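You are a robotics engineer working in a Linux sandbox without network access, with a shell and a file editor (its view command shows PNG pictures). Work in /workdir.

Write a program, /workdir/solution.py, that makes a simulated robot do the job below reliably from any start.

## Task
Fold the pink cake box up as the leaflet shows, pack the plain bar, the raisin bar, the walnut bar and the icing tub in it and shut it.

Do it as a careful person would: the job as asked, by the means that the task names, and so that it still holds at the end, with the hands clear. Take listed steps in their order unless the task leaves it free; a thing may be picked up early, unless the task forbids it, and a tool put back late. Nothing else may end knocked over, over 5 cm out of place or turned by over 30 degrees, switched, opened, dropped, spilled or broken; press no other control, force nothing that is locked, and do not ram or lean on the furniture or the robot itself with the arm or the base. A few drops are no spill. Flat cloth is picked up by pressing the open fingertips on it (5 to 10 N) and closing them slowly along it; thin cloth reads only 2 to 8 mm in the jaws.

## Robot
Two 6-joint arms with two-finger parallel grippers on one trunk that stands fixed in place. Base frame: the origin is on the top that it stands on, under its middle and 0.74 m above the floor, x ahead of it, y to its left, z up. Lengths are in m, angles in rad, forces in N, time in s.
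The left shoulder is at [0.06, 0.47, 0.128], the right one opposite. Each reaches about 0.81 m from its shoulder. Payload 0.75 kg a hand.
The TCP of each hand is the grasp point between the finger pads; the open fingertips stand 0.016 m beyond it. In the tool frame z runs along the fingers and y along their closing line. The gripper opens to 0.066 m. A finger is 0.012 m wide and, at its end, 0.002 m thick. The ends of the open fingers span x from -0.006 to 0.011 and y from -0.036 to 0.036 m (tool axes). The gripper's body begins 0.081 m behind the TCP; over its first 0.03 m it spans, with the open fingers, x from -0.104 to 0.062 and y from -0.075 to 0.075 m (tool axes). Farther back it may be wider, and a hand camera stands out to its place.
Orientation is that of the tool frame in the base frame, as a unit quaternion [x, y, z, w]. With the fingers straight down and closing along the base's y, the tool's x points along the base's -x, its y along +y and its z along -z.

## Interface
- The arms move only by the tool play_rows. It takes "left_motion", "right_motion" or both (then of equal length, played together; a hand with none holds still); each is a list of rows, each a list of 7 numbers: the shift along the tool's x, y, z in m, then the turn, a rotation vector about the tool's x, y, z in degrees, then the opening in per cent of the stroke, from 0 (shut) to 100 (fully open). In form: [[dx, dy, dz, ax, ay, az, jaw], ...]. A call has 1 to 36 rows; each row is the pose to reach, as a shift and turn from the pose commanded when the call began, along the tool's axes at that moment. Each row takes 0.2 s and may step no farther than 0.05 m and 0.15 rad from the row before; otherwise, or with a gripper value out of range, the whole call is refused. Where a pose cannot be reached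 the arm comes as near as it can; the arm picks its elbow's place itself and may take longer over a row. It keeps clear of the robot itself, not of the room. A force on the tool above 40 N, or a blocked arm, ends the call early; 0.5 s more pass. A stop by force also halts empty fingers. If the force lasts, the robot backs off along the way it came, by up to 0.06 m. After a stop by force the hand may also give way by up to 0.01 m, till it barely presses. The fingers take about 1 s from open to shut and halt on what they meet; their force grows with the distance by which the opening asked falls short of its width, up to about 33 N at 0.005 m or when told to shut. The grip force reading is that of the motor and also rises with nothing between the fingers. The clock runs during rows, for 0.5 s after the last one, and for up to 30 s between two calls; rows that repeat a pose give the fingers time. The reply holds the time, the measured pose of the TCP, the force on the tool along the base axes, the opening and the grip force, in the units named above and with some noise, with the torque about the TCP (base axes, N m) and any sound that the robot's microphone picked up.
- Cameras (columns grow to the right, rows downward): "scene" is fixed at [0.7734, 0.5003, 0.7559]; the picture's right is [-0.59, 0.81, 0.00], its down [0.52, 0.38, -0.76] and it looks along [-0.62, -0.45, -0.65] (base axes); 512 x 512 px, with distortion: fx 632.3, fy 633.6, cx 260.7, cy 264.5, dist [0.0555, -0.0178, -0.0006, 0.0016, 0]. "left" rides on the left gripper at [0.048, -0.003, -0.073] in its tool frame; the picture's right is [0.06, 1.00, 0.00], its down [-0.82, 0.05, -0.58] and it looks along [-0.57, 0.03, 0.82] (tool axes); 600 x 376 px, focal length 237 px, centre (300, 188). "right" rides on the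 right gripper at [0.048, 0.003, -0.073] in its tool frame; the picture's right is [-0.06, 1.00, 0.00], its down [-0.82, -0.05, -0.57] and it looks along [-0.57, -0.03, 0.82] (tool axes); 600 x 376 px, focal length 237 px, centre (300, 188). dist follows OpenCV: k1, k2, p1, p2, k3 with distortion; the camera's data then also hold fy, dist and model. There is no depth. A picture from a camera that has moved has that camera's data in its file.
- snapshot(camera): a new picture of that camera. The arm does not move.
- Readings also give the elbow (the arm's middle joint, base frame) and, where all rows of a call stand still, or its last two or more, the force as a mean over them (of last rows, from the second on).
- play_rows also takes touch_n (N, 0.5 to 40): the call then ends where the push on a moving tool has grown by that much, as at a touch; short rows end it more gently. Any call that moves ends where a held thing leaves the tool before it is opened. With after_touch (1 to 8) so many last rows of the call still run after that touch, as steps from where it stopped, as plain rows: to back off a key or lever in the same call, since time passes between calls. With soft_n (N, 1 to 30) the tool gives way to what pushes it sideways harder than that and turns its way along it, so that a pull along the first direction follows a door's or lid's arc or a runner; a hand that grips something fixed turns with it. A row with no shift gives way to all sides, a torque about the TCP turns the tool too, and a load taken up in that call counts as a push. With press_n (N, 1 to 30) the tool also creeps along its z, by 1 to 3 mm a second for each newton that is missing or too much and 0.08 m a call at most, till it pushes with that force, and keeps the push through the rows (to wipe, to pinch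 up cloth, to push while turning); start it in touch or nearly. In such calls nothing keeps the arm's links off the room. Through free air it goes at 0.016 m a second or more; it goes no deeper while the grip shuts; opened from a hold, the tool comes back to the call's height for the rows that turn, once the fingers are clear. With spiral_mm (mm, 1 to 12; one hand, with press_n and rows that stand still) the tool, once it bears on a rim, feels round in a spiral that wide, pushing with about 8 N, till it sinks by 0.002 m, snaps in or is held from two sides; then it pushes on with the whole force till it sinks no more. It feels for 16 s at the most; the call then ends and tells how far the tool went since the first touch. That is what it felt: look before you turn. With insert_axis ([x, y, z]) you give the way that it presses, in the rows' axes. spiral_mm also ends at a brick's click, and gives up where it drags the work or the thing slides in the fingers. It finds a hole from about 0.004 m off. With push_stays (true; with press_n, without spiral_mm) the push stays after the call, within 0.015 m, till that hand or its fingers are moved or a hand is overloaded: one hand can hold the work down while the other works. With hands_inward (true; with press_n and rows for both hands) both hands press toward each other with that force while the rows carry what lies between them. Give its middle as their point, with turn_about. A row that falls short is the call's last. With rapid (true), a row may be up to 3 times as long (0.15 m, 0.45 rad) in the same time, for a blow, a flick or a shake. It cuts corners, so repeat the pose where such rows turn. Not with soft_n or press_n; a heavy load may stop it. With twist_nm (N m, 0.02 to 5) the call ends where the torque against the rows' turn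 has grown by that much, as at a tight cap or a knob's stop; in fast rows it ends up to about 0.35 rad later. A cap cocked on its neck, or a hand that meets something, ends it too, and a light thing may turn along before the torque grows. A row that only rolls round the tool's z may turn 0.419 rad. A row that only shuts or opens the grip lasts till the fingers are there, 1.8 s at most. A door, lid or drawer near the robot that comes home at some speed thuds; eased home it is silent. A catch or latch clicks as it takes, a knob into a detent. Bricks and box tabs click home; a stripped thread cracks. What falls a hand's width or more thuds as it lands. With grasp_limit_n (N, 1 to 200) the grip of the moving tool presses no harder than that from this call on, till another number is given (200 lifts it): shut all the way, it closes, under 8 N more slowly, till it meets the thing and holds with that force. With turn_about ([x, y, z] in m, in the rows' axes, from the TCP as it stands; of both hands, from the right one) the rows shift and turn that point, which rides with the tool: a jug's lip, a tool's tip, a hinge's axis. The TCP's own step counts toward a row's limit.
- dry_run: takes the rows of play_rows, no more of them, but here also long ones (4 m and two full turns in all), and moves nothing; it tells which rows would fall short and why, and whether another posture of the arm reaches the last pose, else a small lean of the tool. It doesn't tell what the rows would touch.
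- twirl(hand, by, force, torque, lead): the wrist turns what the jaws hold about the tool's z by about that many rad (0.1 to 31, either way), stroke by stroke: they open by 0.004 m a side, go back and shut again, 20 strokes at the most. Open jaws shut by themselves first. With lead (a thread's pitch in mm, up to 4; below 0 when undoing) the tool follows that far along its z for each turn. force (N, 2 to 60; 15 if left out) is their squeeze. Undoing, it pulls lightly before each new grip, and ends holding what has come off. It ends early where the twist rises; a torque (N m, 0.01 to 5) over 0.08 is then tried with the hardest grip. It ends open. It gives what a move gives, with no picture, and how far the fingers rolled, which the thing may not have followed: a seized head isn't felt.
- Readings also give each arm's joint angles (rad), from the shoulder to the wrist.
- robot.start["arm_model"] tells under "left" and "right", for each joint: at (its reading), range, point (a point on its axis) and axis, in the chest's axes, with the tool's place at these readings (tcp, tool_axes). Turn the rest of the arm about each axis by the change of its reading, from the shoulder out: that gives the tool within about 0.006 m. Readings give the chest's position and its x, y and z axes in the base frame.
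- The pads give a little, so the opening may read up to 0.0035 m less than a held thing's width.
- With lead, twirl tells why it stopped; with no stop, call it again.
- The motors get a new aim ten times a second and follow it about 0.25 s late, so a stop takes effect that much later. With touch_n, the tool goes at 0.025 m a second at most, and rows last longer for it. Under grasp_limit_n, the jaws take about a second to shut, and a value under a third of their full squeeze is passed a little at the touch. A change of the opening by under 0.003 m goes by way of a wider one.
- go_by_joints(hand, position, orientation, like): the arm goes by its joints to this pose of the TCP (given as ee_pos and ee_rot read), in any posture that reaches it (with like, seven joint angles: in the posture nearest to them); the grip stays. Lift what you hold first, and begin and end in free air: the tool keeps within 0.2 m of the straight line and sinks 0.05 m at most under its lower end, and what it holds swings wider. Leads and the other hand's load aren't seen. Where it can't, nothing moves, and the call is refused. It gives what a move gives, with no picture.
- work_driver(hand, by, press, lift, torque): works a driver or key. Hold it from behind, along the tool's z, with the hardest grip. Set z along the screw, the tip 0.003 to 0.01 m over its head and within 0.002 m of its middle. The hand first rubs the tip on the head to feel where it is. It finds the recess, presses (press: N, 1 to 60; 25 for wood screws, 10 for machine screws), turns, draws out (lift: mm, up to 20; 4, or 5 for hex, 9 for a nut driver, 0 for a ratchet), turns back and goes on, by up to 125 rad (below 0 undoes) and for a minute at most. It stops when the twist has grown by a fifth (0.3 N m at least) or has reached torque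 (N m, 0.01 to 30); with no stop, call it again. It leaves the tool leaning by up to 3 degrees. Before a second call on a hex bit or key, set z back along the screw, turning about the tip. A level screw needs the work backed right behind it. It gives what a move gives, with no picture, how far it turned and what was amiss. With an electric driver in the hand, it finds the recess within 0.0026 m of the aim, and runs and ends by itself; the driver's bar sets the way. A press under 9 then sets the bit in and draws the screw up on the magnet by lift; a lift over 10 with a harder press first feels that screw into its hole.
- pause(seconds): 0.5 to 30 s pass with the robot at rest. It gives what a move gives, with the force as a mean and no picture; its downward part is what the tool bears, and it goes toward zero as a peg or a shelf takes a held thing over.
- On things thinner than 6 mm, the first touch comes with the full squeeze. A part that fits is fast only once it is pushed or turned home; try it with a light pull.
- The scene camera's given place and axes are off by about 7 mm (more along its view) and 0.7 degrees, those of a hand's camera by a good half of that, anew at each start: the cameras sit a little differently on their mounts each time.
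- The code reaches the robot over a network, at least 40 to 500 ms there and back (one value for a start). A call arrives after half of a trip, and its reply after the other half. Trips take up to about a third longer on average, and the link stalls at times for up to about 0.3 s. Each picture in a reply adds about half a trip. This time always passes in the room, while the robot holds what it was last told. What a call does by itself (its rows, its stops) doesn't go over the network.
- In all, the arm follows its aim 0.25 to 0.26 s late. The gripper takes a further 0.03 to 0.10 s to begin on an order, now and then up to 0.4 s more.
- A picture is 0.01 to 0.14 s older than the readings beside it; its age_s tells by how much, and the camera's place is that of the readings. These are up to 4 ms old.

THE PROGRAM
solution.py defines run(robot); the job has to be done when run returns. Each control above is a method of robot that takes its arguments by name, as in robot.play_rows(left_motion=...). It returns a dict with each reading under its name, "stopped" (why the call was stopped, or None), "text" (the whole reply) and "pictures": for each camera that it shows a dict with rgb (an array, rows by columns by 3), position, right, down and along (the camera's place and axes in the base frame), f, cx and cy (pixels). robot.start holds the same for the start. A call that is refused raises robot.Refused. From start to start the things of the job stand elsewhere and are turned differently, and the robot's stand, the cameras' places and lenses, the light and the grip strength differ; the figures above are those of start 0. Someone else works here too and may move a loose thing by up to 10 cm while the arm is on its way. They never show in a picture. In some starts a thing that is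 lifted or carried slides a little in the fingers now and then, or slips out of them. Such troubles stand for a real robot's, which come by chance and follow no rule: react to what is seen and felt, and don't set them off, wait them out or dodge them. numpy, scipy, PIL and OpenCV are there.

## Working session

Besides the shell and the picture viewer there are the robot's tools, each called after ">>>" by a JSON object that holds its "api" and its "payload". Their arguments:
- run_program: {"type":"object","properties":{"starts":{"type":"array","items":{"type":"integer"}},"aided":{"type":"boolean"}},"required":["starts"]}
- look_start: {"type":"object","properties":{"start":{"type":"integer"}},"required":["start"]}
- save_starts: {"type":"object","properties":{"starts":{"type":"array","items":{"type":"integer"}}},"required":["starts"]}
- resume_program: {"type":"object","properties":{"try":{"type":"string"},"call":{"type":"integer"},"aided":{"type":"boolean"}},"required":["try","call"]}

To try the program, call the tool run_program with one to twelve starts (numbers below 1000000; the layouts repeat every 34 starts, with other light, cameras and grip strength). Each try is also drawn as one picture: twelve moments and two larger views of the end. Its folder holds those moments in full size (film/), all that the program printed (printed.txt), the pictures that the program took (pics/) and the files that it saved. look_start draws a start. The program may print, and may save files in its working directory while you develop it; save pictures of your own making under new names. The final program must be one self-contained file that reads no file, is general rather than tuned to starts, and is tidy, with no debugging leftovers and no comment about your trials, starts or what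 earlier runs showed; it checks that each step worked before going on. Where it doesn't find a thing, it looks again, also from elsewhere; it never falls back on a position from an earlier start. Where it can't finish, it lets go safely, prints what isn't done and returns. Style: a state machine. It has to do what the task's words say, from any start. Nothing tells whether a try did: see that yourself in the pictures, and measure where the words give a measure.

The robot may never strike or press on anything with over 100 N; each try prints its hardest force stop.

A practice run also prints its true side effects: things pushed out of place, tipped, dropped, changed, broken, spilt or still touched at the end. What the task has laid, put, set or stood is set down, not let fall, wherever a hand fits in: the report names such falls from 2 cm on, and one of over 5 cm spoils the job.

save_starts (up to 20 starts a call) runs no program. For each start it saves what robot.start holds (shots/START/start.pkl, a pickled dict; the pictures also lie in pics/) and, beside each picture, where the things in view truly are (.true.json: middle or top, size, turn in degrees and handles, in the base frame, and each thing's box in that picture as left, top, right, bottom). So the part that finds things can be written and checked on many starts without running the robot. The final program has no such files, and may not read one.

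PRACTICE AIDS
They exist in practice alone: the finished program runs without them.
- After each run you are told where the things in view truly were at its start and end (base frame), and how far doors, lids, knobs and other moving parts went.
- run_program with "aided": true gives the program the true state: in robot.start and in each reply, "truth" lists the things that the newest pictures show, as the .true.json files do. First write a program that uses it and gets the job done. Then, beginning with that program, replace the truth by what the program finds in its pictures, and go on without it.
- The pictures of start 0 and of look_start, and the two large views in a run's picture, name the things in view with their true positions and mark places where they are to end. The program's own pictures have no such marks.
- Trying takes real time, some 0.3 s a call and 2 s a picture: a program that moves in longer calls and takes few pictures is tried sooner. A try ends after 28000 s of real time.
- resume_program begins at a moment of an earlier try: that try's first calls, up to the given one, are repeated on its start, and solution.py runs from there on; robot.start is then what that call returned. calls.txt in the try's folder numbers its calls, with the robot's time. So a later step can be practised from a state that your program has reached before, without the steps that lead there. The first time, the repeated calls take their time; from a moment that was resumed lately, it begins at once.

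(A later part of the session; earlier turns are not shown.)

View /workdir/v/a.png

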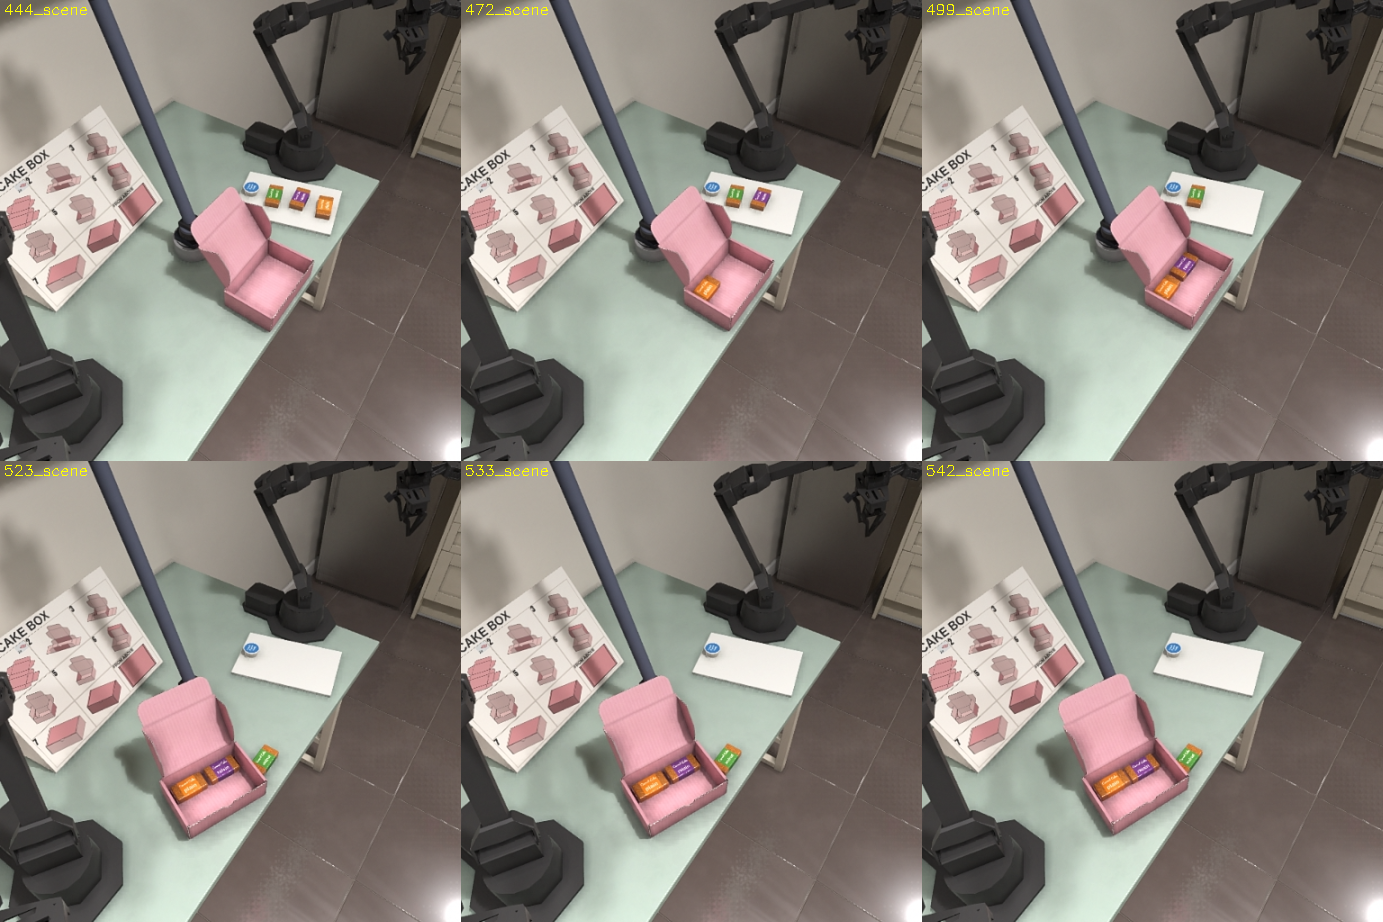

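View /workdir/v/b.png

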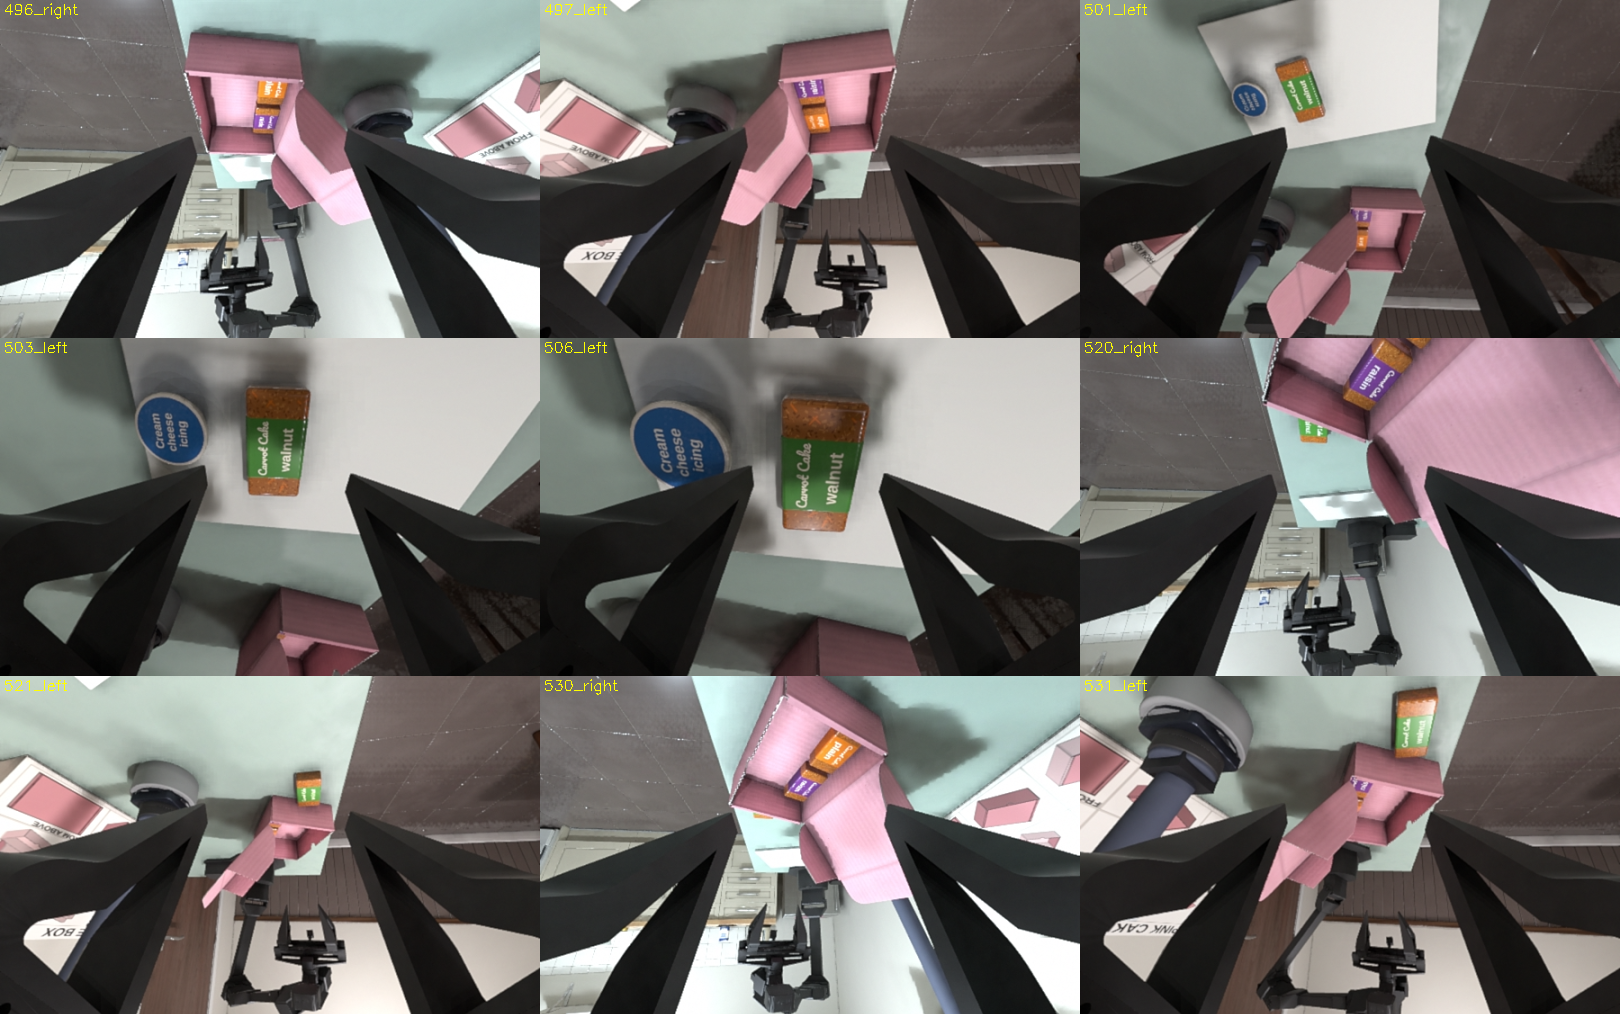

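```bash
cd /workdir/runs/063_start1199/pics; python /workdir/dev/show.py a 4 0.8 507_scene.png 531_scene.png 540_scene.png 549_scene.png 561_scene.png 578_scene.png 600_scene.png 627_scene.png; python /workdir/dev/show.py b 3 0.9 511_left.png 514_left.png 528_right.png 529_left.png 567_left.png 586_left.png 694_right.png 695_left.png 697_scene.png; cd /workdir; cat src/p2_rig.py src/p4_moves.py
```

```text
# ---------------------------------------------------------------- moving the arms

JOINT_FRICTION = vec(1.7, 12, 8, 2.7, 4, 2.7) / 1000
JOINT_STIFFNESS = vec(70, 170, 185, 100, 130, 9) * 1000
ROWS_PER_CALL = 36


def camera_mount(side):
    """Place and axes of a hand's camera in the frame of the fingertips."""
    along = unit(vec(-0.574, 0.034 * side, 0.818))
    right = vec(0.06 * side, 0.998, 0)
    right = unit(right - along * (right @ along))
    return vec(47.7, -2.7 * side, -73.2 - FINGERTIP), np.column_stack([right, np.cross(along, right), along])


def sag(side, q):
    """How far each joint's command lies beyond the joint when it only bears the arm."""
    axes, places, _, hand = chain(side, q)

    def rise(joint, arm):
        return np.cross(axes[joint], arm)[2]

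    return vec(0, 44e-6 * rise(1, places[3] - places[1]), 23e-6 * rise(2, places[3] - places[2]),
               rise(3, 0.010 * hand[:, 2] - 0.0023 * hand[:, 0]), rise(4, 0.004 * hand[:, 2] - 0.001 * hand[:, 0]), 0)


def give(side, q, force):
    """How far each joint's command must lead for the fingertips to push with a force."""
    axes, places, tip, _ = chain(side, q)
    return np.cross(axes, tip - places) @ force / JOINT_STIFFNESS


def stride(side, start, end):
    """The way between two postures, in rows of the greatest length."""
    (tip, hand), (new_tip, new_hand) = forward(side, start), forward(side, end)
    return max(np.linalg.norm(new_tip - tip) / 44, np.linalg.norm(turn_of(new_hand @ hand.T)) / 0.14)


class Arm:
    """One arm: its readings, their errors, and what it is believed to have been told."""

    def __init__(self, side, reading):
        self.side, self.name = side, "left" if side == LEFT else "right"
        self.errors = np.zeros(15)  # joint offsets, shift of the base, shift and turn of the camera
        self.way = np.zeros(6)  # the way each joint last went, -1 to 1
        self.jaw = STROKE
        self.read(reading)
        self.resync()

    def read(self, reading):
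        self.q = np.delete(reading[self.name + "_joint angles"], 2)
        self.force = vec(*reading[self.name + "_force"])
        self.width = 1000 * reading[self.name + "_width"]

    def resync(self):
        """Take the arm as standing free where it is read."""
        self.aim = self.q.copy()
        self.told = self.q + sag(self.side, self.q) + JOINT_FRICTION * self.way

    def relocate(self, aim):
        """Take the command as lying elsewhere than was believed."""
        self.aim, self.told = aim, self.told + aim - self.aim

    def pose(self, q=None, errors=None):
        """True pose of the fingertips."""
        errors = self.errors if errors is None else errors
        tip, hand = forward(self.side, (self.q if q is None else q) + errors[:6])
        return tip + errors[6:9], hand

    def camera(self, q, errors=None):
        errors = self.errors if errors is None else errors
        (tip, hand), (place, axes) = self.pose(q, errors), camera_mount(self.side)
        return tip + hand @ (place + errors[9:12]), hand @ turn(errors[12:15]) @ axes

    def joints(self, tip, hand, near=None):
        near = self.aim if near is None else near
        return inverse(self.side, tip - self.errors[6:9], hand, near) - self.errors[:6]

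    def posture(self, tip, hand, wrist=1):
        """The joint angles for a pose with the wrist bent the usual way (1) or the other (-1)."""
        q = self.joints(tip, hand)
        flipped = q * vec(1, 1, 1, 1, -1, 1) + vec(0, 0, 0, np.pi, 0, np.pi)
        return q if q[4] * wrist > 0 else self.joints(tip, hand, flipped)

    def leaning(self, waypoint, force):
        """The waypoint to command so that the fingertips rest at this one while they push with a force."""
        tip, hand, jaw = waypoint
        q = self.joints(tip, hand)
        return (*self.pose(q + give(self.side, q, force)), jaw)

    def line(self, waypoints, step=20.0, swing=7.0, after=None):
        """Rows along straight lines through (tip, hand, jaw) waypoints; None keeps a part as it is."""
        q, jaw = after[-1] if after else (self.aim, self.jaw)
        (tip, hand), rows = self.pose(q), []
        for waypoint in waypoints:
            new_tip, new_hand, new_jaw = (*waypoint, None, None)[:3]
            shift = np.zeros(3) if new_tip is None else new_tip - tip
            twist = np.zeros(3) if new_hand is None else turn_of(new_hand @ hand.T)
            opening = 0.0 if new_jaw is None else new_jaw - jaw
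            count = int(max(np.linalg.norm(shift) / step, np.degrees(np.linalg.norm(twist)) / swing,
                            abs(opening) / 13) + 0.999) or 1
            for k in np.arange(1, count + 1) / count:
                q = self.joints(tip + shift * k, turn(twist * k) @ hand, q)
                rows.append((q, jaw + opening * (k if abs(opening) > 2.1 * JAW_STEP else 1)))
            tip, hand, jaw = tip + shift, turn(twist) @ hand, jaw + opening
        return rows

    def still(self, count):
        return [(self.aim, self.jaw)] * count

    def sweep(self, goal, jaw=None):
        """Rows straight through the joints to a posture."""
        postures = np.linspace(self.aim, goal, 13)
        count = int(15 * max(stride(self.side, a, b) for a, b in zip(postures, postures[1:]))) + 1
        return [(self.aim + (goal - self.aim) * (k + 1) / count, self.jaw if jaw is None else jaw)
                for k in range(count)]

    def command(self, rows):
        """The commands for rows, led by what sag and friction will take away and cut to the length of a step."""
        commands = []
        for q, jaw in rows:
            if (q < JOINT_RANGE[:, 0]).any() or (q > JOINT_RANGE[:, 1]).any():
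                raise Setback(f"a pose is beyond the joints of the {self.name} arm")
            self.way = np.clip(self.way + (q - self.aim) / (0.001 + 0.5 * JOINT_FRICTION), -1, 1)
            told = q + sag(self.side, q) + JOINT_FRICTION * self.way
            count = int(stride(self.side, self.told, told)) + 1
            commands += [(self.told + (told - self.told) * (k + 1) / count, jaw) for k in range(count)]
            self.aim, self.jaw, self.told = q, jaw, told
        return commands

    def encode(self, start, commands):
        """Commands as the robot takes them: shifts and turns from the command at the start."""
        tip, hand = forward(self.side, start)
        motion = []
        for told, jaw in commands:
            new_tip, new_hand = forward(self.side, told)
            shift = hand.T @ (new_tip - tip - (new_hand[:, 2] - hand[:, 2]) * FINGERTIP) / 1000
            motion.append([*map(float, shift), *map(float, np.degrees(turn_of(hand.T @ new_hand))),
                           float(np.clip(100 * jaw / STROKE, 0, 100))])
        return motion


class Rig:
    """Both arms and the cameras."""

    def __init__(self, robot):
        self.robot = robot
        self.arms = {side: Arm(side, robot.start) for side in SIDES}
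        self.scene_pose = None
        self.reply = robot.start
        self.clicks = 0
        self.holder = None  # the arm that pins the card, and its force
        self.laden = False

    def take(self, reply):
        self.reply = reply
        self.clicks += str(reply.get("heard")).count("click")
        for arm in self.arms.values():
            arm.read(reply)

    def play(self, rows, free=True, restarts=4, **options):
        """Play rows of one arm or both; free tells that the hands end touching nothing.

        Card that springs from between the fingers ends a call too, and so does a jolt of the hand that pins the card.
        The rest of the rows is then played on.
        """
        commands = {arm: [(arm.told, arm.jaw)] + arm.command(own) for arm, own in rows.items()}
        length = max(map(len, commands.values()))
        commands = {arm: own + own[-1:] * (length - len(own)) for arm, own in commands.items()}
        for last in range(0, length - 1, ROWS_PER_CALL):
            motions = {arm.name + "_motion": arm.encode(own[last][0], own[last + 1:last + 1 + ROWS_PER_CALL])
                       for arm, own in commands.items()}
            self.take(self.robot.play_rows(**motions, **options))
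            if self.reply["stopped"]:
                break
        stopped = self.reply["stopped"]
        if free or stopped:
            for arm in rows:
                arm.resync()
        if not stopped:
            return
        pinned = self.holder is not None and self.holder[0] not in rows
        sprung = "left the tool" in stopped and not self.laden
        jolted = pinned and self.holder[0].name + " hand" in stopped
        if not ((sprung or jolted) and restarts):
            raise Stopped(stopped)
        if pinned:
            self.pin(*self.holder)
        row = last + int(re.search(r"\d+|$", stopped)[0] or 1)
        self.play({arm: own[min(row, len(own)) - 1:] for arm, own in rows.items()}, free, restarts - 1, **options)

    def move(self, arm, *waypoints, step=20.0, swing=7.0, free=True, **options):
        self.play({arm: arm.line(waypoints, step, swing)}, free, **options)

    def settle(self, arm, tip, hand, tolerance=1.5):
        """Take out what a move through free air has left undone."""
        for _ in range(3):
            now_tip, now_hand = arm.pose()
            if np.linalg.norm(now_tip - tip) < tolerance and np.linalg.norm(turn_of(hand @ now_hand.T)) < 0.02:
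                break
            self.move(arm, (tip, hand), (None,))
        if np.linalg.norm(arm.pose()[0] - tip) > 7:
            raise Setback(f"the {arm.name} hand does not get to its place")

    def reach(self, arm, *waypoints, **options):
        self.move(arm, *waypoints, **options)
        self.settle(arm, *waypoints[-1][:2])

    def swing(self, arm, goal, jaw=None):
        """Go to a posture straight through the joints."""
        if goal[4] * arm.q[4] < 0:
            self.flip(arm, goal)
        self.play({arm: arm.sweep(goal, jaw)})

    def flip(self, arm, goal):
        """Let the robot find its way to a posture with the wrist bent over or, if it finds none, to one above it."""
        tip, hand = forward(arm.side, goal)
        for rise in (0, 10, 25, 45):
            with suppress(self.robot.Refused):
                self.take(self.robot.go_by_joints(
                    hand=arm.name, position=list(map(float, (tip + rise * UP - hand[:, 2] * FINGERTIP) / 1000)),
                    orientation=list(map(float, Rotation.from_matrix(hand).as_quat())),
                    like=list(map(float, np.insert(goal, 2, 0.0)))))
                arm.resync()
                return
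        raise Setback(f"the {arm.name} wrist finds no way over")

    def press(self, rows, force):
        """Play rows while pressing down on what lies just below the fingertips."""
        down = unit(sum(forward(arm.side, arm.told)[1].T @ -UP for arm in rows))
        self.play(rows, False, press_n=force, insert_axis=list(map(float, down)))
        for arm in rows:
            (tip, hand), sunk = arm.pose(arm.aim), arm.pose(arm.q + give(arm.side, arm.q, -force * UP))[0]
            arm.relocate(arm.joints(vec(tip[0], tip[1], sunk[2]), hand))

    def pin(self, arm, force):
        """Press straight down on what lies just below the fingertips, and keep pressing."""
        tip, hand = forward(arm.side, arm.told)
        way = unit(forward(arm.side, arm.told + give(arm.side, arm.told, -UP))[0] - tip)
        self.play({arm: arm.still(12)}, False, press_n=float(force * -way[2]), push_stays=True,
                  insert_axis=list(map(float, hand.T @ way)))
        arm.relocate(arm.q + give(arm.side, arm.q, -force * UP))

    def pause(self, seconds):
        self.take(self.robot.pause(seconds=seconds))

    def holds_card(self, arm):
        """Whether card is between the shut fingers; it reads hardly thicker than the noise of one reading."""
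        widths = [arm.width]
        while np.mean(widths) < 0.8 and len(widths) < 7:
            self.pause(0.5)
            widths.append(arm.width)
        return np.mean(widths) > 0.4

    def look(self, arm=None):
        """A new picture of a hand's camera, or of the scene camera."""
        name = arm.name if arm else "scene"
        view = View(self.robot.snapshot(camera=name)["pictures"][name])
        if arm:
            view.ride(arm)
        elif self.scene_pose:
            view.place, view.axes = self.scene_pose
        view.mind_pole()
        return view



# ---------------------------------------------------------------- moves in the frame of the box

PARKED = vec(-0.6, -0.45, 1.75, 0, 1.7, 0)
HOLDING_FORCE = 24


def facing(side, heading, pitch, roll=0.0):
    """A tool that points from its arm's side toward the other; headings above 0 turn it toward the robot."""
    return tool(-side * (90 + heading), pitch, -side * roll)


class Moves:
    """Waypoints are (fingertips, hand, jaw). Points are given in the box frame with y toward the arm's side."""

    def __init__(self, robot):
        self.rig = Rig(robot)
        self.arms = self.rig.arms
        self.box = None

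    def mirrored(self, side, vector):
        return self.box.axes @ (vec(*vector) * (1, side, 1))

    def station(self, side, point, attitude, jaw=0.0, panel="floor", angles=None, finger=None):
        """A waypoint in a panel's frame; with finger, the point is the fingertip that lies that way."""
        axes, shift = self.box.bent(angles or {}).frames()[panel]
        hand, tip = facing(side, *attitude), vec(point[0], side * point[1], point[2] - HALF_CARD * (panel == "floor"))
        if finger is not None:
            tip -= hand[:, 1] * np.sign(hand[:, 1] @ (vec(*finger) * (1, side, 1))) * jaw / 2
        return axes @ tip + shift, axes @ hand, jaw

    def fork(self, side, first, second, way, panel="floor", angles=None):
        """A waypoint that has the two fingertips at two points of a panel's frame, pointing about that way."""
        axes, shift = self.box.bent(angles or {}).frames()[panel]
        first, second, way = (axes @ (vec(*v) * (1, side, 1)) for v in (first, second, way))
        across = side * unit(first - second)
        along = unit(way - across * (way @ across))
        hand = np.column_stack([np.cross(across, along), across, along])
        return shift + (first + second) / 2, hand, float(np.linalg.norm(first - second))

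    def on_panel(self, side, panel, point, angles):
        """Where a point of the flat blank comes to lie in the box frame."""
        axes, shift = Box(0, 0, 0, self.box.angles | angles).frames()[panel]
        return (axes @ (vec(*point) * (1, side, 1)) + shift) * (1, side, 1)

    def pushing(self, side, waypoint, force):
        """The waypoint to command so that the fingertips rest at this one while they push with a force."""
        return self.arms[side].leaning(waypoint, self.mirrored(side, force))

    def enter(self, side, waypoint, offset=(0, 0, 90), wrist=1):
        """Swing to a place beside a waypoint, and go straight in from there, slowly at the end."""
        arm, (tip, hand, jaw), offset = self.arms[side], waypoint, self.mirrored(side, offset)
        self.rig.swing(arm, arm.posture(tip + offset, hand, wrist), jaw)
        rows = arm.line([(tip + 14 * unit(offset), hand)])
        self.rig.play({arm: rows + arm.line([waypoint], 5, after=rows)})
        self.rig.settle(arm, tip, hand)

    def follow(self, side, waypoints, step=7.0, swing=5.0):
        """Go through waypoints in touch with the card."""
        self.rig.move(self.arms[side], *waypoints, step=step, swing=swing, free=False)

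    def track(self, side, waypoints, lead=(0, 0, 0), limit=12):
        """Go through waypoints one by one, leading by what the card's push has held the fingertips back.

        A waypoint may end with the force that is expected there.
        """
        arm, lead = self.arms[side], vec(*lead)
        for tip, hand, jaw, *force in waypoints:
            self.follow(side, [self.pushing(side, (tip + lead, hand, jaw), force or (0, 0, 0))], 9, 6)
            lead = np.clip(lead + 0.8 * (tip - arm.pose()[0]), -limit, limit)
        return lead

    def bear(self, side, goal, way, force=27):
        """Push on one way in small steps, till the fingertips are level with a goal or push with a force."""
        arm, way = self.arms[side], self.mirrored(side, way)
        for _ in range(5):
            wanting = (goal - arm.pose()[0]) @ way
            if wanting < 0.8 or np.linalg.norm(arm.force) > force:
                break
            tip, hand = arm.pose(arm.aim)
            self.follow(side, [(tip + way * min(wanting + 0.5, 4), hand), (None,)])

    @contextmanager
    def straining(self):
        """A stop inside only ends the push early; the holding hand, which it has eased, presses anew."""
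        try:
            yield
        except Stopped:
            if self.rig.holder:
                self.rig.pin(*self.rig.holder)

    def leave(self, side, *offsets):
        """Let a hand's push go, then draw it off by offsets, the first one slowly."""
        arm = self.arms[side]
        start, hand = arm.pose()
        tips = [start + self.mirrored(side, offset) for offset in offsets]
        rows = arm.line([(start, hand), (tips[0],)], 8)
        self.rig.play({arm: rows + arm.line([(tip,) for tip in tips[1:]], 25, after=rows)})

    def hold(self, side, x, y, attitude):
        """Pin the card to the table with the shut fingertips."""
        self.enter(side, self.station(side, (x, y, 8), attitude), (0, 20, 100))
        self.rig.pin(self.arms[side], HOLDING_FORCE)
        self.rig.holder = self.arms[side], HOLDING_FORCE

    def release(self, side):
        """Take a pressing hand off the card."""
        self.rig.holder = None
        self.leave(side, (0, 0, 25), (0, 0, 65), (0, 20, 110))

    def both(self, postures):
        """Take both hands, open, to postures high over the table."""
        for arm in self.arms.values():
            if arm.q[4] < 0:
                self.rig.swing(arm, PARKED)
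        self.rig.play({arm: arm.sweep(postures[side], STROKE) for side, arm in self.arms.items()})

    def park(self):
        self.both({side: PARKED for side in SIDES})

    def retreat(self):
        """Let go of whatever the fingers touch and draw the hands back and up, the holding hand last.

        A hand whose wrist is bent over is at the lid, and has to get past the wing, lest the lid spring against it.
        """
        holder, self.rig.holder = self.rig.holder, None
        for arm in self.arms.values():
            arm.resync()
        if holder:
            self.rig.pin(*holder)
        for arm in sorted(self.arms.values(), key=lambda arm: bool(holder) and arm is holder[0]):
            tip, hand = arm.pose()
            if holder and arm is holder[0]:
                self.release(arm.side)
            elif tip[2] < 220:
                if arm.q[4] < 0:
                    back, jaw = tip + self.mirrored(arm.side, (-18, 85, 18)), max(arm.width, 44)
                else:
                    back, jaw = tip - 45 * hand[:, 2] + 5 * UP, arm.width + 14
                self.rig.move(arm, (tip, hand, min(jaw, STROKE)), (None,), (back,), step=8, grasp_limit_n=200)
                self.rig.move(arm, (back + max(160 - back[2], 40) * UP,))

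    def viewpoint(self, side, target, hand, distance, slant=15):
        """The posture in which a hand's camera sees a point; at a slant of 28 it lies between the fingertips."""
        camera = target - distance * hand @ vec(-sin(slant), 0, cos(slant))
        return self.arms[side].posture(camera - hand @ camera_mount(side)[0], hand)

    def look_from(self, side, *viewpoint):
        self.rig.swing(self.arms[side], self.viewpoint(side, *viewpoint), STROKE)
        return self.rig.look(self.arms[side])

    def note(self, *words):
        pass
```

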